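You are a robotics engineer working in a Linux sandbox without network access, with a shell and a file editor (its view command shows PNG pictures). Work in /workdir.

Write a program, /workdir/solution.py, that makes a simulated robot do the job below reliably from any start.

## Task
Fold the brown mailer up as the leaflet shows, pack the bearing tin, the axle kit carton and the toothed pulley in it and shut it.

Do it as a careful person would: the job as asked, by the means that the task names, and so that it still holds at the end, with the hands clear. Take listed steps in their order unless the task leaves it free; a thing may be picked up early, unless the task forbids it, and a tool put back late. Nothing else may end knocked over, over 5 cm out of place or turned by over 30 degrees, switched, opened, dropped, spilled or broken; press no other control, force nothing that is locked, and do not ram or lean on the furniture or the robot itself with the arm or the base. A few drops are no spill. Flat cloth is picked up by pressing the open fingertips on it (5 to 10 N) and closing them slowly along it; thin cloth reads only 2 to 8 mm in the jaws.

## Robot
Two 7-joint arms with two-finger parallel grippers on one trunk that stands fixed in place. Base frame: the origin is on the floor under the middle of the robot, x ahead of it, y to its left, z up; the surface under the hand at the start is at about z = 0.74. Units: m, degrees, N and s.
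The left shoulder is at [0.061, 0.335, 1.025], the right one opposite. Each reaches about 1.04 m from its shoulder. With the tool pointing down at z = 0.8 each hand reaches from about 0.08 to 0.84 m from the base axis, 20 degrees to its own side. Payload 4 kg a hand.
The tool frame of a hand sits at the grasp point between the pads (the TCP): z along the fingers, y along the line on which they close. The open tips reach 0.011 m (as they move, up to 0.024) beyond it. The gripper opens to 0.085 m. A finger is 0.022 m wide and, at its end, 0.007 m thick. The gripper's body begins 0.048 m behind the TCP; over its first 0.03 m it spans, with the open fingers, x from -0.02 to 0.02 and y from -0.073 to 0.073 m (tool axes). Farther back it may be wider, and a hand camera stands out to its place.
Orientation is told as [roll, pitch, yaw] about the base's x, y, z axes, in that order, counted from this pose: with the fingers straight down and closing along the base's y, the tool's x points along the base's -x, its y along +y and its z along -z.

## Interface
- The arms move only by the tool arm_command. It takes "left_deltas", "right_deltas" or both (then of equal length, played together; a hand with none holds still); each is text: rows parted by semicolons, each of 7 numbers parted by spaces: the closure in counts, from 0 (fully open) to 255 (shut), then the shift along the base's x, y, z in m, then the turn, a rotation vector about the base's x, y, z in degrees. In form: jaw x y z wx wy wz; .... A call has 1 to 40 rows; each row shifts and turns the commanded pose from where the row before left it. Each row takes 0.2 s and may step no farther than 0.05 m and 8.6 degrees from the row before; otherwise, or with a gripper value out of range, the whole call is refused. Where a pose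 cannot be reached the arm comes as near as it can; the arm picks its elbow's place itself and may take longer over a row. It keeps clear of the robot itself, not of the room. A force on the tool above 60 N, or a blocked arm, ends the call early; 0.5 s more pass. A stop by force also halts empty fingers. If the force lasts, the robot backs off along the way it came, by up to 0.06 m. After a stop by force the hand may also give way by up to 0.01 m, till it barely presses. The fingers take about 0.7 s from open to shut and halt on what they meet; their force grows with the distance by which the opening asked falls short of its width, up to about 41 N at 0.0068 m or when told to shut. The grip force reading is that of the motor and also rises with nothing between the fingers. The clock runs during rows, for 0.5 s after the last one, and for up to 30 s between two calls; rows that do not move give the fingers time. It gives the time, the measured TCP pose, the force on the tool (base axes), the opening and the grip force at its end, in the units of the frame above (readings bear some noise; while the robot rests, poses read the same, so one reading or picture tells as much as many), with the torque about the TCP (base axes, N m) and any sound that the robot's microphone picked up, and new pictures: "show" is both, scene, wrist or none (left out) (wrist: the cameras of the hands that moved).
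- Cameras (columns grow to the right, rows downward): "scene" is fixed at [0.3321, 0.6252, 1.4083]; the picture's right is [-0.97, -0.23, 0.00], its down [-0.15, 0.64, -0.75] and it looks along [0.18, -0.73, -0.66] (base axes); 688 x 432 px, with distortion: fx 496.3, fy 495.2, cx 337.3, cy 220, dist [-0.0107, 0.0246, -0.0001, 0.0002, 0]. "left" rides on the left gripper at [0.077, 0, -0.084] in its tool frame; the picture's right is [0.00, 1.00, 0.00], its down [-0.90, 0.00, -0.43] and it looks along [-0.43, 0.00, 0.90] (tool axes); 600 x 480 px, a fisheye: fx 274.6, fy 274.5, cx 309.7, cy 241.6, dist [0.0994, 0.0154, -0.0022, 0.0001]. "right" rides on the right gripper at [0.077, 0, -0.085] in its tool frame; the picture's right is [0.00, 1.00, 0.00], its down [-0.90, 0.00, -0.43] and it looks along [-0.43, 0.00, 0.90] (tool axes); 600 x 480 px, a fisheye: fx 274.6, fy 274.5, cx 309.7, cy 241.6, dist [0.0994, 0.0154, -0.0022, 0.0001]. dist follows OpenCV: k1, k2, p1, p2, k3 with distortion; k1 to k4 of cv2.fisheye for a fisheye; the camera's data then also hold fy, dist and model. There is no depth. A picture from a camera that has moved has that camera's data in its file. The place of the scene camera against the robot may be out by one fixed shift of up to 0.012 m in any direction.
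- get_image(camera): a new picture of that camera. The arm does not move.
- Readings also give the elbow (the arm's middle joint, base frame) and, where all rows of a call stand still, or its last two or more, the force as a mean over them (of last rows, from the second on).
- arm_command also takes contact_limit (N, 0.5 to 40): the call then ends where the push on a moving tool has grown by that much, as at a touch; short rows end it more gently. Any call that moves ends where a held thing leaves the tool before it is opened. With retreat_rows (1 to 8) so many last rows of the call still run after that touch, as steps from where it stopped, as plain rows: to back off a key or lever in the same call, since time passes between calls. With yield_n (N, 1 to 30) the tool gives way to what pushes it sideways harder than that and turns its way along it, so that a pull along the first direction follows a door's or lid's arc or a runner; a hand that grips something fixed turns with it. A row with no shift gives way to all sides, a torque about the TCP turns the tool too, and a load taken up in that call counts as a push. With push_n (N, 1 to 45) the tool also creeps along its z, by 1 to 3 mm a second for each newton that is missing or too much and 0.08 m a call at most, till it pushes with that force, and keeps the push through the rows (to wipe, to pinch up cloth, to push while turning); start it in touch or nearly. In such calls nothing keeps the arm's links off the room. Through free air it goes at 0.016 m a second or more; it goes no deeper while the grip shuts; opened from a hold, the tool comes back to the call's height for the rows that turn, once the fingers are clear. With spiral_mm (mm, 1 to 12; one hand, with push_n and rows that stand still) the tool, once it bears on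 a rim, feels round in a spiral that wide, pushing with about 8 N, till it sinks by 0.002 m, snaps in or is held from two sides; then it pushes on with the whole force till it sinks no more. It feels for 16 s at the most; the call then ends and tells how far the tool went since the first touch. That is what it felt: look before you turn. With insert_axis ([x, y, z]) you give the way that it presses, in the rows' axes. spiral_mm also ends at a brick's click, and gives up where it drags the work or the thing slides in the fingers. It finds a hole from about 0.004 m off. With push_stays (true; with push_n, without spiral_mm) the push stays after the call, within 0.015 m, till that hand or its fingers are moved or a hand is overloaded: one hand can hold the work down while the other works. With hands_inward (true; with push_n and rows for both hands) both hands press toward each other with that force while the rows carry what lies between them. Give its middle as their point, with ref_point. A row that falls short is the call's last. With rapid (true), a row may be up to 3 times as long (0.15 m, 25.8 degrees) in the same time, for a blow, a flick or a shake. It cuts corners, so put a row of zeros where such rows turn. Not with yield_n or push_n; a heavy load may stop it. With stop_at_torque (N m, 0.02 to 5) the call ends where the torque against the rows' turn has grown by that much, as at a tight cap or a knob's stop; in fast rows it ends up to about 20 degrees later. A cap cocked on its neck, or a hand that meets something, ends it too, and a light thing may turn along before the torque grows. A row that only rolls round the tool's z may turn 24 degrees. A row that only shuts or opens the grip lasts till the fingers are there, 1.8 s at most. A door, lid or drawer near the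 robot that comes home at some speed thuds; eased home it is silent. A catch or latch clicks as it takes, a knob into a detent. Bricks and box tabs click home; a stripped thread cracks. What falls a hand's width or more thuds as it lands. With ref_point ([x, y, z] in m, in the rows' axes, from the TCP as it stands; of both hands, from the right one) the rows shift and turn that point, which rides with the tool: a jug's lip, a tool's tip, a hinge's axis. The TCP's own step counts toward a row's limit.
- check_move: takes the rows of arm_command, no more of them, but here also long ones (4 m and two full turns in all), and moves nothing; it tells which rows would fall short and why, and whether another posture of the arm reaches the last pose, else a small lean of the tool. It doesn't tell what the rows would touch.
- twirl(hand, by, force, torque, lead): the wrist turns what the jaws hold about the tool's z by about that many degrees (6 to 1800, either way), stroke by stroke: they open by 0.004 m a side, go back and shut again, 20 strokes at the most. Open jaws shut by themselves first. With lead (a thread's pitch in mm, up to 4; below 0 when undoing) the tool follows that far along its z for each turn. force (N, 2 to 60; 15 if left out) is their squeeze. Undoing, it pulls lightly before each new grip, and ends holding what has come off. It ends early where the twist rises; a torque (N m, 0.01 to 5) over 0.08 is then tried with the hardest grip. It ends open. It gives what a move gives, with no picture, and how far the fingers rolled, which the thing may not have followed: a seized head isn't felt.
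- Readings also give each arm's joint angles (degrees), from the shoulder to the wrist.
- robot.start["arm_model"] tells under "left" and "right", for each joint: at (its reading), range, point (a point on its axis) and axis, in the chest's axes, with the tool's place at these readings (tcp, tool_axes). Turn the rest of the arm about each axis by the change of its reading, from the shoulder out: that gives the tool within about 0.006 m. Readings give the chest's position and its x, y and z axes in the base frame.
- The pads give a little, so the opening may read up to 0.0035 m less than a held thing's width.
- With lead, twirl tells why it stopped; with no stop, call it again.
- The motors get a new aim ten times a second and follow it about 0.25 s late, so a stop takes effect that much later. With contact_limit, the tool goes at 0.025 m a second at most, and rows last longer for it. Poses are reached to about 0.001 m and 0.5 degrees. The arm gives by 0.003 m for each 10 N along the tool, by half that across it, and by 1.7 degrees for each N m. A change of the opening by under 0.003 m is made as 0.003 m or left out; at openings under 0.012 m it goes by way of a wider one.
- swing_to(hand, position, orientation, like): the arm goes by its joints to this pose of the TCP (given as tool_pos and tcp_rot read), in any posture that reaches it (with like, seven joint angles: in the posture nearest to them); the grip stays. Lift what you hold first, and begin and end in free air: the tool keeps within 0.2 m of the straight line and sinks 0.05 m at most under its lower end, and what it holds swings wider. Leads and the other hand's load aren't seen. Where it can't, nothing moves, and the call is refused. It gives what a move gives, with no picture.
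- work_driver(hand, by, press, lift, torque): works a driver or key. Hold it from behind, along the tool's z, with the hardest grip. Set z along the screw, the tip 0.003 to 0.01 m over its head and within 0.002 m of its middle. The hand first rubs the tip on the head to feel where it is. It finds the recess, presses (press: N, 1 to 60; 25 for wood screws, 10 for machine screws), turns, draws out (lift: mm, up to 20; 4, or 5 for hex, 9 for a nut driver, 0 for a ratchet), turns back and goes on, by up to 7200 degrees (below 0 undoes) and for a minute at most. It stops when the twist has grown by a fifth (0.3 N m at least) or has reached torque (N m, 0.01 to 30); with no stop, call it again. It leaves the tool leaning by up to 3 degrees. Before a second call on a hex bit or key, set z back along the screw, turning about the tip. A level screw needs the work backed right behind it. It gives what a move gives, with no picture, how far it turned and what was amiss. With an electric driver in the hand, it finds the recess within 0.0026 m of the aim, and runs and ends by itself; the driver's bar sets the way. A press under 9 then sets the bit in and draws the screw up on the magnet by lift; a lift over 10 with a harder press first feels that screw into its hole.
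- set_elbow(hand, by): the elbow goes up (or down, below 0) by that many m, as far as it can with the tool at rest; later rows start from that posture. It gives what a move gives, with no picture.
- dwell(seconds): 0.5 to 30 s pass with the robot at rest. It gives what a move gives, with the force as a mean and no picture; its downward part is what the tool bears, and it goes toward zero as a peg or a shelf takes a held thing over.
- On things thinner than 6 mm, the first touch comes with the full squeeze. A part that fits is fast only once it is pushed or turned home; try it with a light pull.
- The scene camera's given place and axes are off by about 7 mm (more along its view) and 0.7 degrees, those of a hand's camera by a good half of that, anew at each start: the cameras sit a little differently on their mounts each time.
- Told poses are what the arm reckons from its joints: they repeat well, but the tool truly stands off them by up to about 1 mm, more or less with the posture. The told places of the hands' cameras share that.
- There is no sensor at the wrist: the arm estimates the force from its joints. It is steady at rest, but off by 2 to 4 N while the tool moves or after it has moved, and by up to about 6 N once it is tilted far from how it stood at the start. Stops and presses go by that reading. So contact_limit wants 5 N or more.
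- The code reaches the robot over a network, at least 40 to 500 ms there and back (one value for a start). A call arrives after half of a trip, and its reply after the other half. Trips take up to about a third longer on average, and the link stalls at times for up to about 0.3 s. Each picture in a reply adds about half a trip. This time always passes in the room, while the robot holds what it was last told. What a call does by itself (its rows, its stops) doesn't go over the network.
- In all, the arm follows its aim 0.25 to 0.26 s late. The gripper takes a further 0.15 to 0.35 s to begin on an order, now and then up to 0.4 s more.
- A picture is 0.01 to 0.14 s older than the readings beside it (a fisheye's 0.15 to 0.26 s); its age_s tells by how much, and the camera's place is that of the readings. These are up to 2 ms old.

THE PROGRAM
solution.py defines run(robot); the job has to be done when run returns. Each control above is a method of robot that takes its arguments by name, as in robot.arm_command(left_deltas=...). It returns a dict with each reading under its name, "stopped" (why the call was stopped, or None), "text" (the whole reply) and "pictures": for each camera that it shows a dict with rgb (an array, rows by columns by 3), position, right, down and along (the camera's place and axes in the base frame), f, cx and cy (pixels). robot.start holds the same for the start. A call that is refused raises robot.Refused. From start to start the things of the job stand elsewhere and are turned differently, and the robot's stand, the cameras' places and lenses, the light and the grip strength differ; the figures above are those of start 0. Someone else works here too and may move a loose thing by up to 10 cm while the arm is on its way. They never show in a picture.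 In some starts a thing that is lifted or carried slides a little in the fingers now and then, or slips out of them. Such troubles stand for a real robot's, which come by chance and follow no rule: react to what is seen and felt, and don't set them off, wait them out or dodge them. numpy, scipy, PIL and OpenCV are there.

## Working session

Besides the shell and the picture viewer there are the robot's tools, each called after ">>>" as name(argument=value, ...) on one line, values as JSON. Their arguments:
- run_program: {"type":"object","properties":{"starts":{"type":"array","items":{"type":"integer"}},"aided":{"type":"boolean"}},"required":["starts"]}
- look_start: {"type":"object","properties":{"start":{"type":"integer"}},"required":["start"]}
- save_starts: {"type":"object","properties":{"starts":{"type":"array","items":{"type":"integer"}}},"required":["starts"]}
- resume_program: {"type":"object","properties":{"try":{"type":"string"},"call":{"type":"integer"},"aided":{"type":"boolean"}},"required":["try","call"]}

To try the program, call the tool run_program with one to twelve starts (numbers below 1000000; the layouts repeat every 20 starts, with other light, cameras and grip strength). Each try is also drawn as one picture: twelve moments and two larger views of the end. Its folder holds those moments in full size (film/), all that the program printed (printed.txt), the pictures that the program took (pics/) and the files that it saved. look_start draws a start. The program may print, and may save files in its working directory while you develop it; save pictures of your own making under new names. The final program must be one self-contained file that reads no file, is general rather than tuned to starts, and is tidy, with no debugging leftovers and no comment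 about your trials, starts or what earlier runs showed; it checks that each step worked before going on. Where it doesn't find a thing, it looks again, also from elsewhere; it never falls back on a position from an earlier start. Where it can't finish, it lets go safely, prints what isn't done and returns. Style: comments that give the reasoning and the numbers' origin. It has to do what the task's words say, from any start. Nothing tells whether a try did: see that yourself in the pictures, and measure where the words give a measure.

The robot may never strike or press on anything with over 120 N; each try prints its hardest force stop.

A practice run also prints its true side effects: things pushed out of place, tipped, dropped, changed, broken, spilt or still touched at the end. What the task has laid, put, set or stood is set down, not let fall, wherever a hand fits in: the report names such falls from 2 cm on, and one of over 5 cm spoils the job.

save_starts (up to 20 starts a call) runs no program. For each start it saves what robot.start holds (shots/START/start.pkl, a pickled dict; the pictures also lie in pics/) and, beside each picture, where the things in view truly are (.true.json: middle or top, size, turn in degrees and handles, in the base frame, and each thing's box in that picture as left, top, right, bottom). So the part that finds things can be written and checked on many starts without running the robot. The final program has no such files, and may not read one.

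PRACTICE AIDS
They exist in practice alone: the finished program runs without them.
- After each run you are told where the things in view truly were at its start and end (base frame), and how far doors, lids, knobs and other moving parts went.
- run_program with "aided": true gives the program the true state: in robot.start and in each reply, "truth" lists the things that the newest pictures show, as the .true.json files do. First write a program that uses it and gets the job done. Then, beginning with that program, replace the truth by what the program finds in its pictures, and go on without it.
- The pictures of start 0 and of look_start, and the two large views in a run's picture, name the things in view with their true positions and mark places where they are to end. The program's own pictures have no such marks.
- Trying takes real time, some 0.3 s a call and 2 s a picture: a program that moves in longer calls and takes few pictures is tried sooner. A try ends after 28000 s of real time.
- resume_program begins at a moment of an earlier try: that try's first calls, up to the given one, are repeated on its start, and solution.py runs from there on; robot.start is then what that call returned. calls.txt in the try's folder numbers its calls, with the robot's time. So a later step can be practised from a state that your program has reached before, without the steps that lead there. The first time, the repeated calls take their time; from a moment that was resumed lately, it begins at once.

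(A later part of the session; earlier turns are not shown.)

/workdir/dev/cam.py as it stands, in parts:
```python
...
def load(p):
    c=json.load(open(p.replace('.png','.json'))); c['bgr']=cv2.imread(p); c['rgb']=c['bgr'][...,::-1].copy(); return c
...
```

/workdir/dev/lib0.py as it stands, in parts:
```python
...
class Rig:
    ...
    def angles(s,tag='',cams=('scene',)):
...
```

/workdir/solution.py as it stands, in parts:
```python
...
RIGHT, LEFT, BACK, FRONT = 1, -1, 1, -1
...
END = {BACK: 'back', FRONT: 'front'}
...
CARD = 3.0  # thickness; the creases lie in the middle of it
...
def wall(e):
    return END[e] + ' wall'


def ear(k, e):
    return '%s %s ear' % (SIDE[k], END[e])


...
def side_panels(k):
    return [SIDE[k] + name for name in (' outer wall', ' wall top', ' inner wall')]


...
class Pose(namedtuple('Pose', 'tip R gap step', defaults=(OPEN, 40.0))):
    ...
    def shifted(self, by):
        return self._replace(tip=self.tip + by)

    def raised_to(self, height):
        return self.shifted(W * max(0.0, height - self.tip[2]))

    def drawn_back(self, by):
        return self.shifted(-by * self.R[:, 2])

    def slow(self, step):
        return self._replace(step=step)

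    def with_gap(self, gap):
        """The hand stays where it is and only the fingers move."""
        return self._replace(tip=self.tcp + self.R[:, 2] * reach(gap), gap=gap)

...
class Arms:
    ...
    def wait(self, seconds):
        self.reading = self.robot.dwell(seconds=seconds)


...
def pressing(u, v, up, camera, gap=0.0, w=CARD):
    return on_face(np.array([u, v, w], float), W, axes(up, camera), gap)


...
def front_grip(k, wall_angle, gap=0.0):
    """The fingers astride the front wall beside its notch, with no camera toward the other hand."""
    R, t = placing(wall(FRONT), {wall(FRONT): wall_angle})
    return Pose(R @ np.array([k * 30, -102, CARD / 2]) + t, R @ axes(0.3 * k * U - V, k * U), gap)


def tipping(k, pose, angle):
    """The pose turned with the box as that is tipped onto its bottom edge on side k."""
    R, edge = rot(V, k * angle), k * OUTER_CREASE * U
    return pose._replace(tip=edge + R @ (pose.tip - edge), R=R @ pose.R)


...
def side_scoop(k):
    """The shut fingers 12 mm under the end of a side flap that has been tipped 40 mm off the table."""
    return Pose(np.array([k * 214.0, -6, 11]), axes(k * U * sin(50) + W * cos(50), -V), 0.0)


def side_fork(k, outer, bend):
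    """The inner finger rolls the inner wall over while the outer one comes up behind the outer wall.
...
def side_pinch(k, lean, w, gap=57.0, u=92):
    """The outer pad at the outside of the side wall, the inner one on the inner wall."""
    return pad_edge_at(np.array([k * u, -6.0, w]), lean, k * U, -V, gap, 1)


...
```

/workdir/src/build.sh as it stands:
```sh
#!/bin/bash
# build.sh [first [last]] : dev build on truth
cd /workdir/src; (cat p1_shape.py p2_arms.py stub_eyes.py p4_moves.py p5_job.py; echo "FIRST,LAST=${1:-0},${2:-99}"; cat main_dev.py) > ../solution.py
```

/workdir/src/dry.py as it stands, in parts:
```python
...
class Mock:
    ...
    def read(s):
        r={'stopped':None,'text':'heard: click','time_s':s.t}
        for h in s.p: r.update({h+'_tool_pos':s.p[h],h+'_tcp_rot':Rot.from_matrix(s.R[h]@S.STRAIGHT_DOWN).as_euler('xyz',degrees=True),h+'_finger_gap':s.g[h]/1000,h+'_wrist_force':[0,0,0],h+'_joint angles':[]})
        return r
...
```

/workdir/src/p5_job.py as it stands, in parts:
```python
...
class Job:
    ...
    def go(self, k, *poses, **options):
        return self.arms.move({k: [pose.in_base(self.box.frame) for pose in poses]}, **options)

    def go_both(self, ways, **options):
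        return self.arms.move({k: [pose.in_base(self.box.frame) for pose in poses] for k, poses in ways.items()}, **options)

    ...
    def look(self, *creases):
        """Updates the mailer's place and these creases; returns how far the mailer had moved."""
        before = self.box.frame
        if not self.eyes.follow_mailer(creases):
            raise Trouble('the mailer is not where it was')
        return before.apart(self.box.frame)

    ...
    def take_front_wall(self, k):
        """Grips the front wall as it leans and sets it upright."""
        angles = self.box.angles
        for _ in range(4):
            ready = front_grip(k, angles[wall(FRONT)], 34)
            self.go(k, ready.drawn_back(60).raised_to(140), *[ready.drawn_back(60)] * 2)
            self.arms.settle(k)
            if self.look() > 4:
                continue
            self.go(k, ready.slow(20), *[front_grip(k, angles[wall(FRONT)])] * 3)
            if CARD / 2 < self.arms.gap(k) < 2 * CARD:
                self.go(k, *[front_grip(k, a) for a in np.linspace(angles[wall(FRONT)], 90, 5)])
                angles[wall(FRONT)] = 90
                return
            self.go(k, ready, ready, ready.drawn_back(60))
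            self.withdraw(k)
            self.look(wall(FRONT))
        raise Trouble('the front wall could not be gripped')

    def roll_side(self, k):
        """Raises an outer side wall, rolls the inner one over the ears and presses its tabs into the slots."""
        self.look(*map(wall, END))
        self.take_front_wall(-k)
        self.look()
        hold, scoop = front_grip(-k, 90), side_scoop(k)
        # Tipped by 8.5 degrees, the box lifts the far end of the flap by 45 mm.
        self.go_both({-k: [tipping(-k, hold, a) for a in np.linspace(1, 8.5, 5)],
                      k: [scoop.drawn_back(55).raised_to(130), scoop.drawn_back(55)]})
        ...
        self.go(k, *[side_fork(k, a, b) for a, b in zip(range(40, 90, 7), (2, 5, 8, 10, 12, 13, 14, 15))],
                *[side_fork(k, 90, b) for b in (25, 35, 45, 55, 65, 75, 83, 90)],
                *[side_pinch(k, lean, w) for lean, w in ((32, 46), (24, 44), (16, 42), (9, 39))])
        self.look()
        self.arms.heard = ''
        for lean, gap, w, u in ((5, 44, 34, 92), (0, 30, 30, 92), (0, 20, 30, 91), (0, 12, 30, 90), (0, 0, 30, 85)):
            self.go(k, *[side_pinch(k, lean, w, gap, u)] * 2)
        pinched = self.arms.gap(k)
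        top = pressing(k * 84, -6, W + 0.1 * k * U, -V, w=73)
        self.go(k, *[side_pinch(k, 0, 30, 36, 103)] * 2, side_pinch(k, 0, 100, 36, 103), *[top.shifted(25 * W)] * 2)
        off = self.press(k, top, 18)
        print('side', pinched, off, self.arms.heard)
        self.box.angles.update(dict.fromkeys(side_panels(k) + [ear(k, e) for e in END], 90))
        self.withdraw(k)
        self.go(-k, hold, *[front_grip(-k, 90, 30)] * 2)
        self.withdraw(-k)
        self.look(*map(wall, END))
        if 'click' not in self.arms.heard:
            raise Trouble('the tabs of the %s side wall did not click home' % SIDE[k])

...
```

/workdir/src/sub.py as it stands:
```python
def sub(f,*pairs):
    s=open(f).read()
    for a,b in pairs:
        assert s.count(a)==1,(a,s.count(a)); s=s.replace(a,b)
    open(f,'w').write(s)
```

>>> resume_program(try="023_start10", call=153, aided=true)

```text
start 10: the program crashed; ended at 393 s after 11 calls; force stops 1, the hardest at 60 N; side effects: spares mailer right inner is still touched; picture: runs/026_start10/film.png
truly, at the start (base frame, m): brown mailer middle [0.463, 0.014, 0.741], turned -86.0 degrees; bearing tin middle [0.413, 0.363, 0.748], turned -91.0 degrees; brown mailer inside top [0.467, 0.015, 0.743], turned -86.0 degrees; axle kit carton middle [0.435, -0.304, 0.748], turned -79.0 degrees; toothed pulley middle [0.547, -0.26, 0.748], turned -85.0 degrees; brown mailer right inner wall middle [0.477, -0.183, 0.741], turned to 0.0 degrees (shut 90.0, open 0.0); brown mailer right wall top middle [0.474, -0.146, 0.741], turned to 0.0 degrees (shut 90.0, open 0.0); brown mailer left inner wall middle [0.448, 0.212, 0.741], turned to 0.0 degrees (shut 90.0, open 0.0); brown mailer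 right outer wall middle [0.472, -0.108, 0.741], turned to -0.0 degrees (shut 90.0, open 0.0); brown mailer left wall top middle [0.451, 0.175, 0.741], turned to 0.0 degrees (shut 90.0, open 0.0); brown mailer left outer wall middle [0.454, 0.137, 0.741], turned to -0.0 degrees (shut 90.0, open 0.0); brown mailer left back ear middle [0.544, 0.131, 0.741], turned to 0.0 degrees (shut 90.0, open 0.0); brown mailer right front ear middle [0.381, -0.102, 0.741], turned to -0.0 degrees (shut 90.0, open 0.0); brown mailer right back ear middle [0.56, -0.089, 0.741], turned to 0.0 degrees (shut 90.0, open 0.0); brown mailer left lid wing middle [0.635, 0.13, 0.741], turned to 0.0 degrees (shut 90.0, open 0.0); brown mailer left front ear middle [0.365, 0.117, 0.741], turned to -0.0 degrees (shut 90.0, open 0.0)
truly, at the end (base frame, m): brown mailer middle [0.472, 0.002, 0.741], turned -90.0 degrees; bearing tin middle [0.413, 0.363, 0.748], turned -91.0 degrees; brown mailer inside top [0.476, 0.002, 0.743], turned -90.0 degrees; axle kit carton middle [0.441, -0.36, 0.748], turned -79.0 degrees; toothed pulley middle [0.54, -0.339, 0.748], turned -85.0 degrees; brown mailer right inner wall middle [0.472, -0.196, 0.741], turned to 0.1 degrees (shut 90.0, open 0.0); brown mailer right wall top middle [0.472, -0.159, 0.742], turned to -0.1 degrees (shut 90.0, open 0.0); brown mailer right outer wall middle [0.472, -0.121, 0.742], turned to 0.0 degrees (shut 90.0, open 0.0); brown mailer right front ear middle [0.439, -0.08, 0.776], turned to 96.4 degrees (shut 90.0, open 0.0); brown mailer right back ear middle [0.516, -0.081, 0.781], turned to 93.8 degrees (shut 90.0, open 0.0); brown mailer left inner wall middle [0.472, 0.2, 0.742], turned to 0.2 degrees (shut 90.0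, open 0.0); brown mailer left wall top middle [0.472, 0.163, 0.742], turned to -0.2 degrees (shut 90.0, open 0.0); brown mailer left lid wing middle [0.561, 0.105, 0.86], turned to 0.1 degrees (shut 90.0, open 0.0); brown mailer left back ear middle [0.516, 0.085, 0.781], turned to 94.5 degrees (shut 90.0, open 0.0); brown mailer left outer wall middle [0.472, 0.125, 0.742], turned to 0.1 degrees (shut 90.0, open 0.0); brown mailer right lid wing middle [0.561, -0.101, 0.861], turned to 0.3 degrees (shut 90.0, open 0.0)
truly, parts that move: brown mailer right inner wall turns from 90 (shut) to 0 (open) degrees: 0 at the start, 0 to 0.3 on the way, 0.1 at the end; brown mailer right wall top turns from 90 (shut) to 0 (open) degrees: 0 at the start, -0.3 to 0 on the way, -0.1 at the end; brown mailer left inner wall turns from 90 (shut) to 0 (open) degrees: 0 at the start, 0 to 0.2 on the way, 0.2 at the end; brown mailer right outer wall turns from 90 (shut) to 0 (open) degrees: -0 at the start, -0 to -0 on the way, 0 at the end; brown mailer left wall top turns from 90 (shut) to 0 (open) degrees: 0 at the start, -0.2 to 0 on the way, -0.2 at the end; brown mailer left outer wall turns from 90 (shut) to 0 (open) degrees: -0 at the start, -0 to 0.2 on the way, 0.1 at the end; brown mailer left back ear turns from 90 (shut) to 0 (open) degrees: 0 at the start, 0 to 94.5 on the way, 94.5 at the end; brown mailer right front ear turns from 90 (shut) to 0 (open) degrees: -0 at the start, -0 to 96.4 on the way, 96.4 at the end
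1 hold_down LFE=97 RBE=94 RFE=96 | 471 1 -90 
Traceback (most recent call last):
  File "solution.py", line 1085, in run
    job.hold_down(RIGHT, flap_hold(RIGHT)); job.true_back_wall(LEFT); job.withdraw(RIGHT)
                                            ~~~~~~~~~~~~~~~~~~^^^^^^
  File "solution.py", line 875, in true_back_wall
    self.go(k, beside.raised_to(160), beside, start.slow(25), *[back_nudge(k, a) for a in np.linspace(first, top, 8)])
    ~~~~~~~^^^^^^^^^^^^^^^^^^^^^^^^^^^^^^^^^^^^^^^^^^^^^^^^^^^^^^^^^^^^^^^^^^^^^^^^^^^^^^^^^^^^^^^^^^^^^^^^^^^^^^^^^^^
  File "solution.py", line 597, in go
    return self.arms.move({k: [pose.in_base(self.box.frame) for pose in poses]}, **options)
           ~~~~~~~~~~~~~~^^^^^^^^^^^^^^^^^^^^^^^^^^^^^^^^^^^^^^^^^^^^^^^^^^^^^^^^^^^^^^^^^^
  File "solution.py", line 318, in move
    raise Trouble('a move ended early: ' + why)
<run_path>.Trouble: a move ended early: stopped in row 20 (left hand): the force on the tool passed its limit at 60 N (the readings are from after the stop); the commanded pose is now the measured one
```

```bash
cd /workdir; cat runs/026_start10/printed.txt
```

```text
1 hold_down LFE=97 RBE=94 RFE=96 | 471 1 -90 
Traceback (most recent call last):
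  File "solution.py", line 1085, in run
    job.hold_down(RIGHT, flap_hold(RIGHT)); job.true_back_wall(LEFT); job.withdraw(RIGHT)
                                            ~~~~~~~~~~~~~~~~~~^^^^^^
  File "solution.py", line 875, in true_back_wall
    self.go(k, beside.raised_to(160), beside, start.slow(25), *[back_nudge(k, a) for a in np.linspace(first, top, 8)])
    ~~~~~~~^^^^^^^^^^^^^^^^^^^^^^^^^^^^^^^^^^^^^^^^^^^^^^^^^^^^^^^^^^^^^^^^^^^^^^^^^^^^^^^^^^^^^^^^^^^^^^^^^^^^^^^^^^^
  File "solution.py", line 597, in go
    return self.arms.move({k: [pose.in_base(self.box.frame) for pose in poses]}, **options)
           ~~~~~~~~~~~~~~^^^^^^^^^^^^^^^^^^^^^^^^^^^^^^^^^^^^^^^^^^^^^^^^^^^^^^^^^^^^^^^^^^
  File "solution.py", line 318, in move
    raise Trouble('a move ended early: ' + why)
<run_path>.Trouble: a move ended early: stopped in row 20 (left hand): the force on the tool passed its limit at 60 N (the readings are from after the stop); the commanded pose is now the measured one
```

View /workdir/runs/026_start10/film.png

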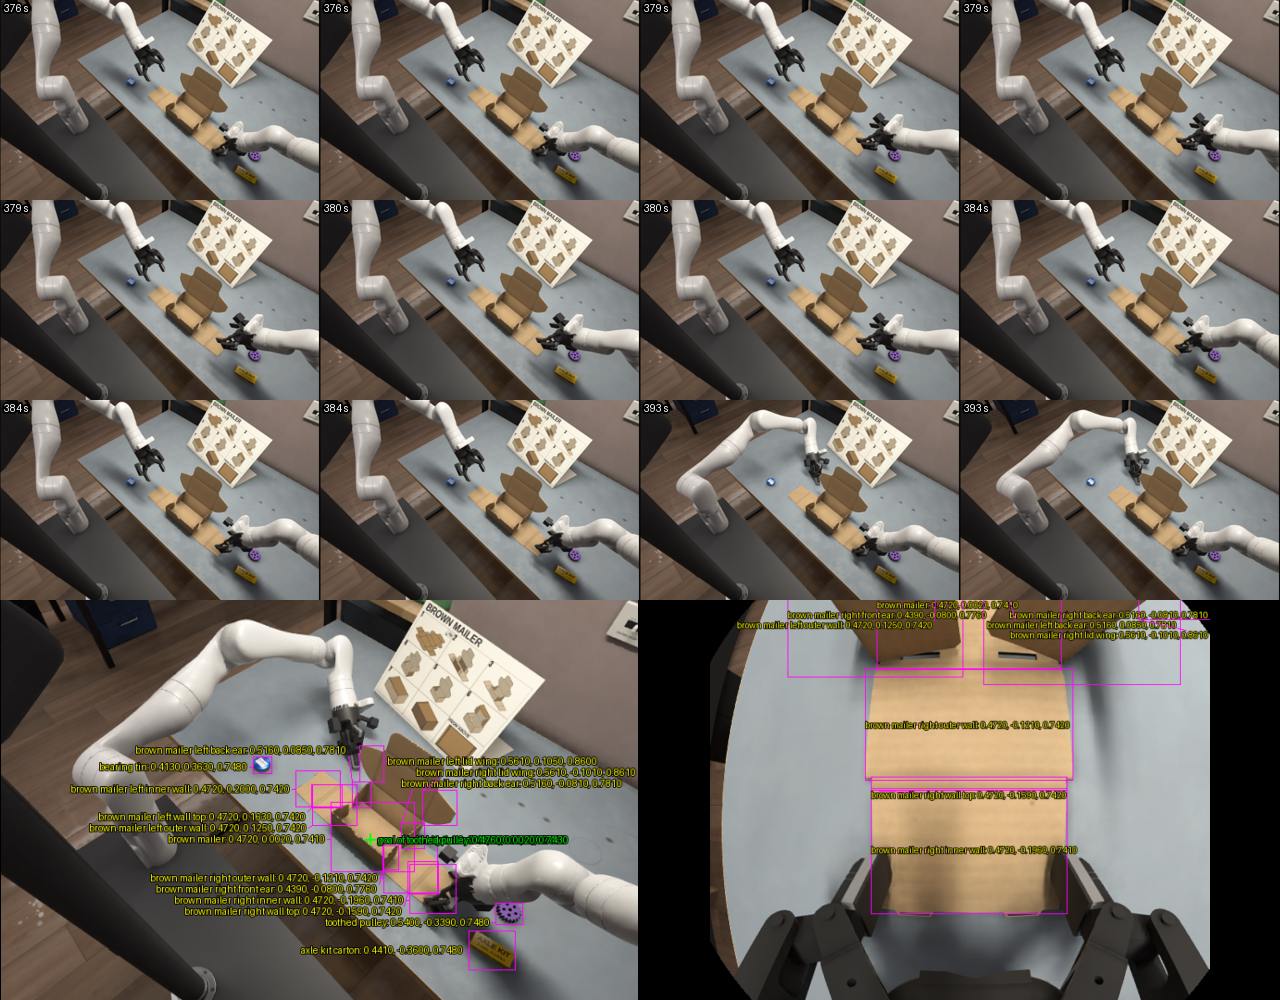

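```bash
cd /workdir; cat shots/10/pics/000_scene.true.json | head -c 1500; echo; grep -il spare shots/*/pics/*.json | head
```

```text
{"time_s": 0.0, "things": [{"name": "brown mailer", "centre": [0.463, 0.014, 0.741], "size": [0.176, 0.113, 0.003], "yaw": -86.0, "tilt": 0, "foot_top_z": [0.74, 0.743], "box": [349, 216, 440, 291]}, {"name": "bearing tin", "centre": [0.413, 0.363, 0.748], "size": [0.049, 0.049, 0.016], "yaw": -91.0, "tilt": 0, "foot_top_z": [0.74, 0.756], "box": [272, 169, 292, 187]}, {"name": "brown mailer inside", "top": [0.467, 0.015, 0.743], "size": [0.132, 0.086], "yaw": -86.0}, {"name": "axle kit carton", "centre": [0.435, -0.304, 0.748], "size": [0.084, 0.034, 0.016], "yaw": -79.0, "tilt": 0, "foot_top_z": [0.74, 0.756], "box": [480, 339, 528, 380]}, {"name": "toothed pulley", "centre": [0.547, -0.26, 0.748], "size": [0.051, 0.051, 0.016], "yaw": -85.0, "tilt": 0, "foot_top_z": [0.74, 0.756], "box": [503, 295, 530, 320]}, {"name": "brown mailer right inner wall", "centre": [0.477, -0.183, 0.741], "handles": [[0.479, -0.21, 0.741]], "moves": "turns", "axis": [-1.0, -0.07, 0.0], "pivot": [0.475, -0.149, 0.741], "now": 0.0, "shut_open": [90.0, 0.0], "box": [439, 279, 493, 332]}, {"name": "brown mailer right wall top", "centre": [0.474, -0.146, 0.741], "moves": "turns", "axis": [-1.0, -0.07, 0.0], "pivot": [0.474, -0.143, 0.741], "now": 0.0, "shut_open": [90.0, 0.0], "box": [436, 278, 467, 312]}, {"name": "brown mailer left inner wall", "centre": [0.448, 0.212, 0.741], "handles": [[0.446, 0.238, 0.741]], "moves": "turns", "axis": [1.0, 0.07, 0.0], "pivot": [0.451, 0.178, 0.741], "now": 0.
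```

```bash
cd /workdir; ls runs/026_start10/film; tail -8 runs/026_start10/calls.txt; python -c "
import pickle,numpy as np
s=pickle.load(open('shots/10/start.pkl','rb')); import json
m=s['arm_model']['left']
print(m if not isinstance(m,dict) else {k:v for k,v in m.items()})
print([k for k in s])
"; python -c "
import cv2
a=cv2.imread('/workdir/runs/026_start10/film/11_393s.png'); print(a.shape); cv2.imwrite('/tmp/a.png',cv2.resize(a[:300,50:520],None,fx=2.2,fy=2.2,interpolation=cv2.INTER_CUBIC))"
```

```text
00_376s.png
01_376s.png
02_379s.png
03_379s.png
04_379s.png
05_380s.png
06_380s.png
07_384s.png
08_384s.png
09_384s.png
10_393s.png
11_393s.png
157 380.4 s get_image
158 382.8 s arm_command
159 383.0 s get_image
160 383.4 s get_image
161 383.8 s get_image
162 386.1 s arm_command
163 387.8 s arm_command
164 392.5 s arm_command
{'at': [-9.98, 26.01, -39.26, 81.49, 16.45, 78.28, 150.25], 'range': [[-175.0, 175.0], [-126.0, 126.0], [-175.0, 175.0], [2.0, 145.0], [-175.0, 175.0], [-117.0, 117.0], [-175.0, 175.0]], 'point': [[0.06, 0.33, -0.1284], [0.0591, 0.3353, 0.0], [0.1488, 0.3576, 0.1891], [0.237, 0.368, 0.3799], [0.4115, 0.2613, 0.3394], [0.5014, 0.2096, 0.3179], [0.5014, 0.2094, 0.1504]], 'axis': [[0.0, 0.0, -1.0], [-0.1732, 0.9849, 0.0], [0.432, 0.076, 0.8987], [0.426, 0.8611, -0.2776], [0.8501, -0.4859, -0.2029], [0.4962, 0.8682, -0.0002], [0.0001, -0.0003, -1.0]], 'slides': [False, False, False, False, False, False, False], 'tcp': [0.5014, 0.2094, 0.0084], 'tool_axes': [[-1.0, 0.0, -0.0001], [0.0, 1.0, -0.0003], [0.0001, -0.0003, -1.0]]}
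['stopped', 'text', 'time_s', 'left_tool_pos', 'left_tcp_rot', 'left_wrist_force', 'left_ft_torque', 'left_finger_gap', 'left_grasp_force', 'left_joint angles', 'left_elbow', 'right_tool_pos', 'right_tcp_rot', 'right_wrist_force', 'right_ft_torque', 'right_finger_gap', 'right_grasp_force', 'right_joint angles', 'right_elbow', 'chest position', 'chest axes', 'pictures', 'arm_model']
(400, 640, 3)
```

View /tmp/a.png

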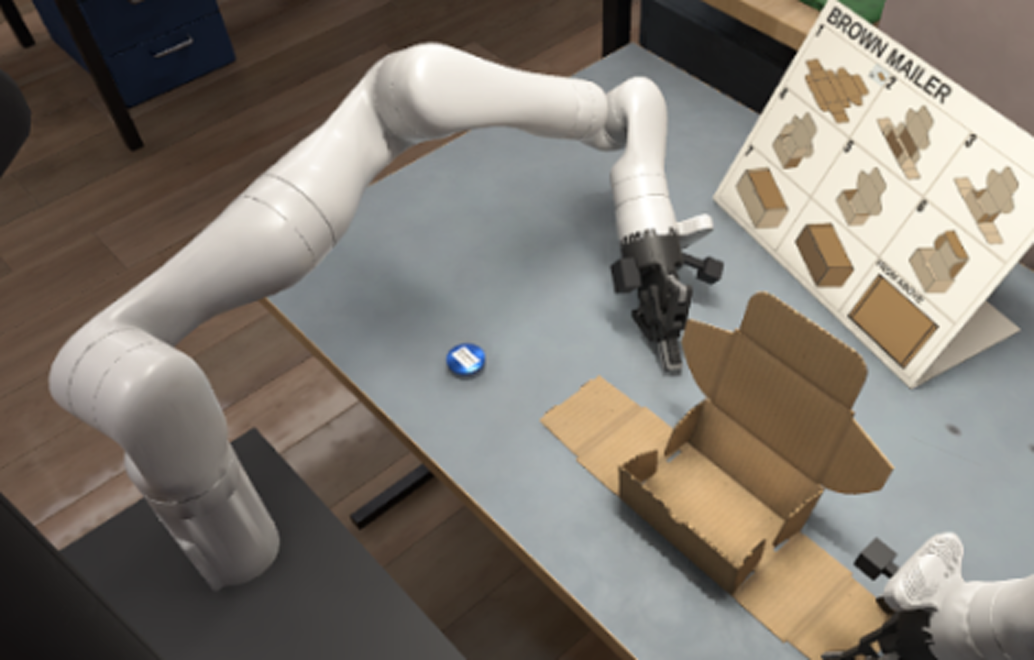

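```bash
cd /workdir/src; ./build.sh 6; echo "PRESET.update({'back wall':71,'front wall':87,'lid':8}); PRESET.update({n:95 for n in PANELS if 'ear' in n})" >> ../solution.py
```

```text
(no output)
```

>>> resume_program(try="023_start10", call=153, aided=true)

```text
start 10: the program ran to its end; ended at 536 s after 113 calls; force stops 0; side effects: none; picture: runs/027_start10/film.png
truly, at the start (base frame, m): brown mailer middle [0.463, 0.014, 0.741], turned -86.0 degrees; bearing tin middle [0.413, 0.363, 0.748], turned -91.0 degrees; brown mailer inside top [0.467, 0.015, 0.743], turned -86.0 degrees; axle kit carton middle [0.435, -0.304, 0.748], turned -79.0 degrees; toothed pulley middle [0.547, -0.26, 0.748], turned -85.0 degrees; brown mailer right inner wall middle [0.477, -0.183, 0.741], turned to 0.0 degrees (shut 90.0, open 0.0); brown mailer right wall top middle [0.474, -0.146, 0.741], turned to 0.0 degrees (shut 90.0, open 0.0); brown mailer left inner wall middle [0.448, 0.212, 0.741], turned to 0.0 degrees (shut 90.0, open 0.0); brown mailer right outer wall middle [0.472, -0.108, 0.741], turned to -0.0 degrees (shut 90.0, open 0.0); brown mailer left wall top middle [0.451, 0.175, 0.741], turned to 0.0 degrees (shut 90.0, open 0.0); brown mailer left outer wall middle [0.454, 0.137, 0.741], turned to -0.0 degrees (shut 90.0, open 0.0); brown mailer left back ear middle [0.544, 0.131, 0.741], turned to 0.0 degrees (shut 90.0, open 0.0); brown mailer right front ear middle [0.381, -0.102, 0.741], turned to -0.0 degrees (shut 90.0, open 0.0); brown mailer right back ear middle [0.56, -0.089, 0.741], turned to 0.0 degrees (shut 90.0, open 0.0); brown mailer left lid wing middle [0.635, 0.13, 0.741], turned to 0.0 degrees (shut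 90.0, open 0.0); brown mailer left front ear middle [0.365, 0.117, 0.741], turned to -0.0 degrees (shut 90.0, open 0.0)
truly, at the end (base frame, m): brown mailer middle [0.478, 0.001, 0.741], turned -90.0 degrees; bearing tin middle [0.413, 0.363, 0.748], turned -91.0 degrees; brown mailer inside top [0.482, 0.001, 0.743], turned -90.0 degrees; axle kit carton middle [0.441, -0.36, 0.748], turned -79.0 degrees; toothed pulley middle [0.54, -0.339, 0.748], turned -85.0 degrees; brown mailer left inner wall middle [0.478, 0.117, 0.817], turned to 36.7 degrees (shut 90.0, open 0.0); brown mailer left wall top middle [0.477, 0.141, 0.79], turned to 57.3 degrees (shut 90.0, open 0.0); brown mailer left lid wing middle [0.533, 0.103, 0.865], turned to -0.7 degrees (shut 90.0, open 0.0); brown mailer right lid wing middle [0.533, -0.102, 0.865], turned to 0.3 degrees (shut 90.0, open 0.0); brown mailer right wall top middle [0.478, -0.084, 0.811], turned to 83.6 degrees (shut 90.0, open 0.0); brown mailer left outer wall middle [0.478, 0.115, 0.764], turned to 40.5 degrees (shut 90.0, open 0.0); brown mailer left front ear middle [0.446, 0.086, 0.775], turned to 90.1 degrees (shut 90.0, open 0.0); brown mailer right outer wall middle [0.478, -0.088, 0.776], turned to 89.6 degrees (shut 90.0, open 0.0); brown mailer left back ear middle [0.51, 0.085, 0.775], turned to 91.0 degrees (shut 90.0, open 0.0); brown mailer right inner wall middle [0.478, -0.081, 0.777], turned to 95.8 degrees (shut 90.0, open 0.0); brown mailer right front ear middle [0.446, -0.084, 0.775], turned to 89.5 degrees (shut 90.0, open 0.0)
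truly, parts that move: brown mailer right inner wall turns from 90 (shut) to 0 (open) degrees: 0 at the start, 0 to 109.6 on the way, 95.8 at the end; brown mailer right wall top turns from 90 (shut) to 0 (open) degrees: 0 at the start, -0.3 to 88.5 on the way, 83.6 at the end; brown mailer left inner wall turns from 90 (shut) to 0 (open) degrees: 0 at the start, 0 to 69.2 on the way, 36.7 at the end; brown mailer right outer wall turns from 90 (shut) to 0 (open) degrees: -0 at the start, -0 to 90.4 on the way, 89.6 at the end; brown mailer left wall top turns from 90 (shut) to 0 (open) degrees: 0 at the start, -0.2 to 99 on the way, 57.3 at the end; brown mailer left outer wall turns from 90 (shut) to 0 (open) degrees: -0 at the start, -0 to 90.4 on the way, 40.5 at the end; brown mailer left back ear turns from 90 (shut) to 0 (open) degrees: 0 at the start, 0 to 94.5 on the way, 91 at the end; brown mailer right front ear turns from 90 (shut) to 0 (open) degrees: -0 at the start, -0 to 96.4 on the way, 89.5 at the end
1 hold_down LFE=97 RBE=94 RFE=96 | 471 1 -90 
nudge [-0.   0.4 -0.1] [-0.2  0.1 -1.7]
2 true_back_wall  | 471 3 -90 
== 6 roll the right side wall in t=407
3 roll_side  | 471 3 -90 
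4 take_front_wall<roll_side BW=87 FW=87 LBE=94 lid=8 | 471 3 -90 
5 roll_side BW=83 FW=89 | 473 2 -90 
6 roll_side LOW=8 | 475 3 -90 TILT 8
7 roll_side  | 475 3 -90 TILT 8
8 roll_side LOW=1 RIW=7 ROW=22 RWT=8 | 477 2 -90 
9 roll_side ROW=35 | 477 2 -90 
10 roll_side RIW=32 ROW=90 RWT=85 | 476 2 -90 
side 9.2 -1.5716230808916976  click, click
11 roll_side RBE=90 RFE=90 RIW=96 | 477 2 -90 
== 7 roll the left side wall in t=470
12 roll_side  | 477 2 -90 
13 take_front_wall<roll_side  | 477 2 -90 
14 roll_side BW=88 | 477 2 -90 
15 roll_side  | 477 1 -90 TILT 8
16 roll_side  | 477 1 -90 TILT 8
17 roll_side LIW=7 LOW=22 LWT=8 | 478 1 -90 
18 roll_side LOW=35 | 478 1 -90 
19 roll_side LIW=14 LOW=90 LWT=99 | 478 1 -90 
side 20.8 -3.6716230808917203 
20 roll_side LBE=91 LFE=90 LIW=37 LOW=40 LWT=57 | 478 1 -90 
TROUBLE the tabs of the left side wall did not click home [[-51.0, 53.9, -61.9, 109.2, 0.7, 40.2, 92.1], [-51.1, 52.8, -62.6, 108.8, 0.5, 41.1, 90.8]]
21   | 478 1 -90
```

```bash
cd /workdir; cat runs/027_start10/printed.txt
```

```text
1 hold_down LFE=97 RBE=94 RFE=96 | 471 1 -90 
nudge [-0.   0.4 -0.1] [-0.2  0.1 -1.7]
2 true_back_wall  | 471 3 -90 
== 6 roll the right side wall in t=407
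3 roll_side  | 471 3 -90 
4 take_front_wall<roll_side BW=87 FW=87 LBE=94 lid=8 | 471 3 -90 
5 roll_side BW=83 FW=89 | 473 2 -90 
6 roll_side LOW=8 | 475 3 -90 TILT 8
7 roll_side  | 475 3 -90 TILT 8
8 roll_side LOW=1 RIW=7 ROW=22 RWT=8 | 477 2 -90 
9 roll_side ROW=35 | 477 2 -90 
10 roll_side RIW=32 ROW=90 RWT=85 | 476 2 -90 
side 9.2 -1.5716230808916976  click, click
11 roll_side RBE=90 RFE=90 RIW=96 | 477 2 -90 
== 7 roll the left side wall in t=470
12 roll_side  | 477 2 -90 
13 take_front_wall<roll_side  | 477 2 -90 
14 roll_side BW=88 | 477 2 -90 
15 roll_side  | 477 1 -90 TILT 8
16 roll_side  | 477 1 -90 TILT 8
17 roll_side LIW=7 LOW=22 LWT=8 | 478 1 -90 
18 roll_side LOW=35 | 478 1 -90 
19 roll_side LIW=14 LOW=90 LWT=99 | 478 1 -90 
side 20.8 -3.6716230808917203 
20 roll_side LBE=91 LFE=90 LIW=37 LOW=40 LWT=57 | 478 1 -90 
TROUBLE the tabs of the left side wall did not click home [[-51.0, 53.9, -61.9, 109.2, 0.7, 40.2, 92.1], [-51.1, 52.8, -62.6, 108.8, 0.5, 41.1, 90.8]]
21   | 478 1 -90 
```

```bash
cd /workdir; cut -c1-150 runs/021_start10/printed.txt | tail -32
```

```text
hold t=356.2 | l e=[0.0 0.0 0.0] 0.0d F=[-4.6, 4.7, 18.1] g=0.0000 | r e=[-0.0 0.3 -0.1] 0.4d F=[-1.1, 0.1, 0.7] g=0.0360
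edge t=359.8 | l e=[0.1 -0.2 0.0] 0.1d F=[-4.5, 4.7, 20.1] g=0.0000 | r e=[1.3 -5.0 1.2] 0.6d F=[0.6, -8.8, 3.4] g=0.0372
lift t=361.8 | l e=[0.1 -0.2 0.0] 0.1d F=[-4.6, 4.8, 20.3] g=0.0000 | r e=[1.4 -2.6 -0.1] 0.6d F=[-1.2, -5.0, 0.6] g=0.0368
 BW=84 FW=87 LBE=-6 LFE=-8 lid=1 RBE=93 RFE=95 RIW=9 ROW=3 RWT=10 | M ([0.46, 0.009, 0.741], -84.0, 0)
lift t=364.1 | l e=[0.2 -0.2 0.0] 0.1d F=[-4.5, 4.4, 19.7] g=0.0000 | r e=[0.3 -0.7 0.1] 0.5d F=[2.3, -3.3, 0.6] g=0.0364
 BW=84 FW=87 LBE=-6 LFE=-8 RBE=93 RFE=95 RIW=11 ROW=31 RWT=12 | M ([0.46, 0.009, 0.741], -84.0, 0)
lift t=366.5 | l e=[0.2 -0.3 0.0] 0.1d F=[-4.2, 4.1, 19.6] g=0.0000 | r e=[0.1 -0.1 -0.2] 0.2d F=[0.5, -2.3, 1.2] g=0.0360
 BW=84 FW=87 LBE=-6 LFE=-8 lid=1 RBE=93 RFE=95 RIW=9 RWT=24 | M ([0.46, 0.009, 0.741], -84.0, 0)
roof BW=84 FW=87 LBE=-6 LFE=-8 LWT=-1 lid=1 RBE=93 RFE=95 RIW=2 | M ([0.46, 0.009, 0.741], -84.0, 0)
fork1 t=375.0 | l e=[0.6 -0.4 0.1] 0.2d F=[-3.9, 3.6, 19.4] g=0.0000 | r e=[-0.3 0.3 -0.1] 0.3d F=[-1.7, -1.0, -0.2] g=0.0568
 BW=84 FW=87 LBE=-6 LFE=-8 RBE=93 RFE=95 RIW=5 ROW=84 RWT=18 | M ([0.46, 0.009, 0.741], -84.0, 0)
fork1 t=377.2 | l e=[0.6 -0.4 0.1] 0.3d F=[-4.0, 4.0, 20.1] g=0.0000 | r e=[0.8 -0.2 -0.1] 0.2d F=[-2.6, -0.8, 3.0] g=0.0568
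 BW=84 FW=87 LBE=-6 LFE=-8 RBE=93 RFE=95 RIW=13 ROW=91 RWT=47 | M ([0.46, 0.009, 0.741], -84.0, 0)
fork1 t=379.0 | l e=[0.7 -0.5 0.1] 0.3d F=[-3.7, 3.6, 19.5] g=0.0000 | r e=[0.6 -0.2 1.1] 0.2d F=[-0.1, 1.6, 2.8] g=0.0572
 BW=84 FW=87 LBE=-6 LFE=-8 RBE=93 RFE=95 RIW=12 ROW=89 RWT=76 | M ([0.46, 0.009, 0.741], -84.0, 0)
fork2 t=381.9 | l e=[0.7 -0.6 0.1] 0.3d F=[-3.6, 3.6, 19.6] g=0.0000 | r e=[0.3 1.0 0.4] 0.2d F=[-0.2, 1.6, 0.2] g=0.0572
 BW=85 FW=87 LBE=-6 LFE=-8 RBE=92 RFE=95 RIW=33 ROW=90 RWT=93 | M ([0.46, 0.009, 0.741], -84.0, 0)
pinch42 t=384.2 | l e=[0.9 -0.8 0.1] 0.3d F=[-3.4, 3.2, 19.2] g=0.0000 | r e=[0.4 0.4 0.2] 0.2d F=[-0.2, 2.1, -1.7] g=0.0424
 BW=85 FW=86 LBE=-6 LFE=-8 RBE=89 RFE=91 RIW=43 ROW=89 RWT=95 | M ([0.46, 0.008, 0.741], -84.0, 0)
pinch30 t=386.0 | l e=[0.9 -0.8 0.1] 0.3d F=[-3.2, 3.1, 19.2] g=0.0000 | r e=[0.0 0.8 0.4] 0.3d F=[2.6, 2.3, -0.6] g=0.0308
 BW=86 FW=86 LBE=-6 LFE=-8 RBE=89 RFE=89 RIW=55 ROW=89 RWT=96 | M ([0.46, 0.008, 0.741], -84.0, 0)
pinch20 t=387.8 | l e=[1.0 -0.9 0.1] 0.3d F=[-3.1, 2.8, 19.0] g=0.0000 | r e=[-0.2 0.6 -0.6] 0.2d F=[-1.5, 1.5, -3.0] g=0.0224
 BW=86 FW=86 LBE=-6 LFE=-8 RBE=90 RFE=89 RIW=66 ROW=89 RWT=97 | M ([0.46, 0.008, 0.741], -84.0, 0)
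pinch12 t=390.3 | l e=[1.7 -2.3 0.0] 0.4d F=[-2.5, 2.4, 20.1] g=0.0000 | r e=[0.9 0.1 1.0] 0.7d F=[0.1, 0.2, 0.2] g=0.0179
 BW=85 FW=86 LBE=-6 LFE=-8 RBE=89 RFE=89 RIW=85 ROW=89 RWT=83 | M ([0.461, 0.007, 0.741], -84.0, 0)
pinch0 t=392.7 | l e=[1.7 -2.3 0.0] 0.5d F=[-2.5, 2.5, 20.0] g=0.0000 | r e=[0.9 -2.1 2.1] 0.4d F=[1.4, -3.2, 4.5] g=0.0092
 BW=85 FW=86 LBE=-6 LFE=-8 RBE=90 RFE=90 RIW=109 ROW=90 RWT=71 | M ([0.461, 0.007, 0.741], -84.0, 0)
done BW=85 FW=86 lid=1 RBE=90 RFE=90 RIW=101 ROW=90 RWT=79 | M ([0.461, 0.007, 0.741], -84.0, 0)
```

```bash
cd /workdir/src; python - <<'EOF'
from sub import sub
s=open('p5_job.py').read()
a=s.index('    def roll_side'); b=s.index("        top = pressing(k * 84")
s=s[:a]+'''    def pinch_side(self, k):
        """Closes the fingers on both walls, low down, so that the tabs scrape over the base to their slots."""
        for lean, gap, w, u in ((4, 48, 24, 92), (0, 38, 14, 92), (0, 28, 14, 92), (0, 20, 14, 91), (0, 0, 14, 84)):
            self.go(k, *[side_pinch(k, lean, w, gap, u)] * 2)
        for _ in range(4):
            self.arms.wait(0.5)
            print('pinch', self.arms.gap(k))
            if self.arms.gap(k) < 4 * CARD:
                return
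            # The tabs have jammed on the base. Rocking the hand outward lifts the inner wall off it.
            self.go(k, *[side_pinch(k, -6, 14, 26, 92)] * 2)
            self.go(k, *[side_pinch(k, -6, 14, 0, 81)] * 2, *[side_pinch(k, a, 15, 0, 83) for a in (-2, 2, 6, 9, 4, 0)])

    def roll_side(self, k):
        """Raises an outer side wall, rolls the inner one over the ears and presses its tabs into the slots."""
        self.look(*map(wall, END))
        self.take_front_wall(-k)
        hold, scoop = front_grip(-k, 84), side_scoop(k)
        # Tipped by 8.5 degrees, the box lifts the far end of the flap by 45 mm.
        self.go_both({-k: [tipping(-k, hold, a) for a in np.linspace(1, 8.5, 5)],
                      k: [scoop.drawn_back(55).raised_to(130), scoop.drawn_back(55)]})
        self.go(k, scoop.slow(10), scoop)
        self.go_both({-k: [tipping(-k, hold, a) for a in (6, 4, 2, 0)] + [hold.shifted(-2 * W)],
                      k: [side_fork(k, 40, 0).with_gap(0).slow(6)]})
        self.go(k, *[side_fork(k, 40, 0)] * 4,
                *[side_fork(k, a, b) for a, b in zip(range(40, 90, 7), (2, 5, 8, 10, 12, 13, 14, 15))],
                *[side_fork(k, 90, b) for b in (25, 35, 45, 55, 65, 75, 83, 90)],
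                *[side_pinch(k, lean, w) for lean, w in ((32, 46), (24, 44), (16, 42), (9, 37))])
        self.look()
        self.arms.heard = ''
        self.pinch_side(k)
        pinched = self.arms.gap(k)
        hold = front_grip(-k, 90)
        self.go(-k, hold.shifted(-2 * W).slow(3))
'''+s[b:]
open('p5_job.py','w').write(s)
sub('p5_job.py',("*[side_pinch(k, 0, 30, 36, 103)] * 2,","*[side_pinch(k, 0, 14, 30, 100)] * 2,"),("side_pinch(k, 0, 100, 36, 103)","side_pinch(k, 0, 100, 30, 100)"),
 ("np.linspace(angles[wall(FRONT)], 90, 5)])\n                angles[wall(FRONT)] = 90","np.linspace(angles[wall(FRONT)], 84, 4)])\n                angles[wall(FRONT)] = 84"),
 ("        self.box.angles.update(dict.fromkeys(side_panels(k) + [ear(k, e) for e in END], 90))","        self.box.angles.update(dict.fromkeys(side_panels(k) + [ear(k, e) for e in END] + [wall(FRONT)], 90))"))
EOF
./build.sh 6; echo "PRESET.update({'back wall':71,'front wall':87,'lid':8}); PRESET.update({n:95 for n in PANELS if 'ear' in n})" >> ../solution.py; python dry.py 10 7 7
```

```text
== 7 roll the left side wall in t=0
   pinch_side<roll_side 2 HANDS=23@0
   pinch_side<roll_side 2 HANDS=28@0
pinch 0.0
   roll_side 3 r FW=-1/foll@0
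side 0.0 3.002807330063831  click click click click click click click click click
time 57.3
low |u| 200 v -17..5; low |u| 230 v -21..9; low |u| 260 v -21..9; low |u| 290 v -16..4; 
```

>>> resume_program(try="023_start10", call=153, aided=true)

```text
start 10: the program ran to its end; ended at 767 s after 249 calls; force stops 0; side effects: none; picture: runs/028_start10/film.png
truly, at the start (base frame, m): brown mailer middle [0.463, 0.014, 0.741], turned -86.0 degrees; bearing tin middle [0.413, 0.363, 0.748], turned -91.0 degrees; brown mailer inside top [0.467, 0.015, 0.743], turned -86.0 degrees; axle kit carton middle [0.435, -0.304, 0.748], turned -79.0 degrees; toothed pulley middle [0.547, -0.26, 0.748], turned -85.0 degrees; brown mailer right inner wall middle [0.477, -0.183, 0.741], turned to 0.0 degrees (shut 90.0, open 0.0); brown mailer right wall top middle [0.474, -0.146, 0.741], turned to 0.0 degrees (shut 90.0, open 0.0); brown mailer left inner wall middle [0.448, 0.212, 0.741], turned to 0.0 degrees (shut 90.0, open 0.0); brown mailer right outer wall middle [0.472, -0.108, 0.741], turned to -0.0 degrees (shut 90.0, open 0.0); brown mailer left wall top middle [0.451, 0.175, 0.741], turned to 0.0 degrees (shut 90.0, open 0.0); brown mailer left outer wall middle [0.454, 0.137, 0.741], turned to -0.0 degrees (shut 90.0, open 0.0); brown mailer left back ear middle [0.544, 0.131, 0.741], turned to 0.0 degrees (shut 90.0, open 0.0); brown mailer right front ear middle [0.381, -0.102, 0.741], turned to -0.0 degrees (shut 90.0, open 0.0); brown mailer right back ear middle [0.56, -0.089, 0.741], turned to 0.0 degrees (shut 90.0, open 0.0); brown mailer left lid wing middle [0.635, 0.13, 0.741], turned to 0.0 degrees (shut 90.0, open 0.0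); brown mailer left front ear middle [0.365, 0.117, 0.741], turned to -0.0 degrees (shut 90.0, open 0.0)
truly, at the end (base frame, m): brown mailer right wall top middle [0.486, -0.114, 0.811], turned to 82.7 degrees (shut 90.0, open 0.0); brown mailer left wall top middle [0.463, 0.055, 0.811], turned to 82.6 degrees (shut 90.0, open 0.0); brown mailer right outer wall middle [0.486, -0.117, 0.776], turned to 89.6 degrees (shut 90.0, open 0.0); brown mailer left outer wall middle [0.462, 0.058, 0.776], turned to 89.6 degrees (shut 90.0, open 0.0); brown mailer right inner wall middle [0.485, -0.11, 0.777], turned to 96.6 degrees (shut 90.0, open 0.0); brown mailer left inner wall middle [0.463, 0.051, 0.777], turned to 96.7 degrees (shut 90.0, open 0.0); brown mailer right lid wing middle [0.486, -0.103, 0.783], turned to 96.9 degrees (shut 90.0, open 0.0); brown mailer left lid wing middle [0.466, 0.041, 0.783], turned to 103.2 degrees (shut 90.0, open 0.0); brown mailer lid middle [0.475, -0.03, 0.808], turned to 91.5 degrees (shut 90.0, open 0.0); brown mailer front wall middle [0.418, -0.037, 0.776], turned to 89.3 degrees (shut 90.0, open 0.0); brown mailer back wall middle [0.53, -0.022, 0.776], turned to 90.9 degrees (shut 90.0, open 0.0)
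truly, parts that move: brown mailer right inner wall turns from 90 (shut) to 0 (open) degrees: 0 at the start, 0 to 109.9 on the way, 96.6 at the end; brown mailer right wall top turns from 90 (shut) to 0 (open) degrees: 0 at the start, -0.3 to 90.3 on the way, 82.7 at the end; brown mailer left inner wall turns from 90 (shut) to 0 (open) degrees: 0 at the start, 0 to 109.7 on the way, 96.7 at the end; brown mailer right outer wall turns from 90 (shut) to 0 (open) degrees: -0 at the start, -0 to 90.7 on the way, 89.6 at the end; brown mailer left wall top turns from 90 (shut) to 0 (open) degrees: 0 at the start, -0.2 to 93.3 on the way, 82.6 at the end; brown mailer left outer wall turns from 90 (shut) to 0 (open) degrees: -0 at the start, -0 to 90.5 on the way, 89.6 at the end; brown mailer left back ear turns from 90 (shut) to 0 (open) degrees: 0 at the start, 0 to 94.5 on the way, 89.7 at the end; brown mailer right front ear turns from 90 (shut) to 0 (open) degrees: -0 at the start, -0 to 96.6 on the way, 89.5 at the end
1 hold_down LFE=97 RBE=94 RFE=96 | 471 1 -90 
nudge [-0.1  0.3  0.2] [-0.5 -0.2 -1.5]
2 true_back_wall  | 471 3 -90 
== 6 roll the right side wall in t=406
3 roll_side  | 471 3 -90 
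4 take_front_wall<roll_side BW=87 FW=87 LBE=94 lid=8 | 471 3 -90 
5 roll_side BW=83 FW=84 RIW=31 ROW=90 RWT=86 | 473 3 -90 
pinch 9.2
side 9.2 -1.5673191608108823  click, click
6 roll_side RBE=90 RFE=90 RIW=96 RWT=83 | 473 3 -90 
== 7 roll the left side wall in t=464
7 roll_side  | 473 3 -90 
8 take_front_wall<roll_side FW=90 | 473 3 -90 
9 roll_side FW=85 LFE=89 LIW=35 LLW=20 LOW=86 LWT=84 | 479 -13 -100 
pinch 10.4
side 10.4 -1.674908715460731  click, click
10 roll_side LBE=90 LIW=97 LLW=4 LOW=90 | 479 -13 -100 
== 8 pack the axle kit carton t=524
11 follow_item<pick True 441 -360 -79
12 pack  | 479 -13 -100 
13 pack  | 481 -13 -99 
axle kit carton at [37.8 -2.1 11. ] yaw 88.0 0
== 9 pack the bearing tin t=551
15 follow_item<pick True 413 363 -91
16 pack FW=90 lid=5 | 481 -13 -99 
17 pack  | 481 -13 -99 
bearing tin at [-327.6 -117.7    8. ] yaw -8.0 0
20 follow_item<pick True 416 329 -107
21 pack  | 481 -13 -99 
22 pack  | 481 -13 -99 
bearing tin at [-24.9  29.5  11. ] yaw 259.0 0
== 10 pack the toothed pulley t=611
24 follow_item<pick True 540 -339 -85
25 pack  | 481 -13 -99 
26 pack  | 481 -13 -99 
toothed pulley at [189.3  -6.5   8. ] yaw 95.0 0
29 follow_item<pick True 445 -199 -4
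30 pack  | 481 -13 -99 
31 pack  | 481 -13 -99 
toothed pulley at [-22.6 -23.8  11. ] yaw 170.0 0
== 11 shut the lid t=668
33 shut  | 481 -13 -99 
34 shut BW=89 | 482 -10 -99 TILT 5
wing gap 5.2
35 shut LLW=172 | 481 -8 -98 TILT 5
36 shut RLW=165 | 483 -10 -97 TILT 5
37 shut RLW=97 | 483 -10 -97 TILT 5
38 close_lid<shut BW=91 lid=38 | 483 -19 -94 TILT 4
39 close_lid<shut lid=43 TF=111 | 481 -14 -93 TILT 3
40 close_lid<shut lid=63 TF=107 | 483 -22 -86 TILT 2
41 close_lid<shut  | 479 -22 -87 TILT 1
42 close_lid<shut LLW=103 | 477 -28 -82 
43 close_lid<shut  | 477 -28 -82 
lid [ 10.3 -38.   76.5] [ 1.6 -1.1  1.7]  click, click thud
44 close_lid<shut lid=87 TF=92 | 474 -30 -82 
lid [  7.2 -33.9  68.8] [-2.  -2.5  7.8]  click, click thud
45 close_lid<shut lid=92 TF=88 | 474 -30 -82 
46 close_lid<shut  | 474 -30 -82
```

```bash
cd /workdir; cat runs/028_start10/printed.txt
```

```text
1 hold_down LFE=97 RBE=94 RFE=96 | 471 1 -90 
nudge [-0.1  0.3  0.2] [-0.5 -0.2 -1.5]
2 true_back_wall  | 471 3 -90 
== 6 roll the right side wall in t=406
3 roll_side  | 471 3 -90 
4 take_front_wall<roll_side BW=87 FW=87 LBE=94 lid=8 | 471 3 -90 
5 roll_side BW=83 FW=84 RIW=31 ROW=90 RWT=86 | 473 3 -90 
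pinch 9.2
side 9.2 -1.5673191608108823  click, click
6 roll_side RBE=90 RFE=90 RIW=96 RWT=83 | 473 3 -90 
== 7 roll the left side wall in t=464
7 roll_side  | 473 3 -90 
8 take_front_wall<roll_side FW=90 | 473 3 -90 
9 roll_side FW=85 LFE=89 LIW=35 LLW=20 LOW=86 LWT=84 | 479 -13 -100 
pinch 10.4
side 10.4 -1.674908715460731  click, click
10 roll_side LBE=90 LIW=97 LLW=4 LOW=90 | 479 -13 -100 
== 8 pack the axle kit carton t=524
11 follow_item<pick True 441 -360 -79
12 pack  | 479 -13 -100 
13 pack  | 481 -13 -99 
axle kit carton at [37.8 -2.1 11. ] yaw 88.0 0
== 9 pack the bearing tin t=551
15 follow_item<pick True 413 363 -91
16 pack FW=90 lid=5 | 481 -13 -99 
17 pack  | 481 -13 -99 
bearing tin at [-327.6 -117.7    8. ] yaw -8.0 0
20 follow_item<pick True 416 329 -107
21 pack  | 481 -13 -99 
22 pack  | 481 -13 -99 
bearing tin at [-24.9  29.5  11. ] yaw 259.0 0
== 10 pack the toothed pulley t=611
24 follow_item<pick True 540 -339 -85
25 pack  | 481 -13 -99 
26 pack  | 481 -13 -99 
toothed pulley at [189.3  -6.5   8. ] yaw 95.0 0
29 follow_item<pick True 445 -199 -4
30 pack  | 481 -13 -99 
31 pack  | 481 -13 -99 
toothed pulley at [-22.6 -23.8  11. ] yaw 170.0 0
== 11 shut the lid t=668
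33 shut  | 481 -13 -99 
34 shut BW=89 | 482 -10 -99 TILT 5
wing gap 5.2
35 shut LLW=172 | 481 -8 -98 TILT 5
36 shut RLW=165 | 483 -10 -97 TILT 5
37 shut RLW=97 | 483 -10 -97 TILT 5
38 close_lid<shut BW=91 lid=38 | 483 -19 -94 TILT 4
39 close_lid<shut lid=43 TF=111 | 481 -14 -93 TILT 3
40 close_lid<shut lid=63 TF=107 | 483 -22 -86 TILT 2
41 close_lid<shut  | 479 -22 -87 TILT 1
42 close_lid<shut LLW=103 | 477 -28 -82 
43 close_lid<shut  | 477 -28 -82 
lid [ 10.3 -38.   76.5] [ 1.6 -1.1  1.7]  click, click thud
44 close_lid<shut lid=87 TF=92 | 474 -30 -82 
lid [  7.2 -33.9  68.8] [-2.  -2.5  7.8]  click, click thud
45 close_lid<shut lid=92 TF=88 | 474 -30 -82 
46 close_lid<shut  | 474 -30 -82 
```

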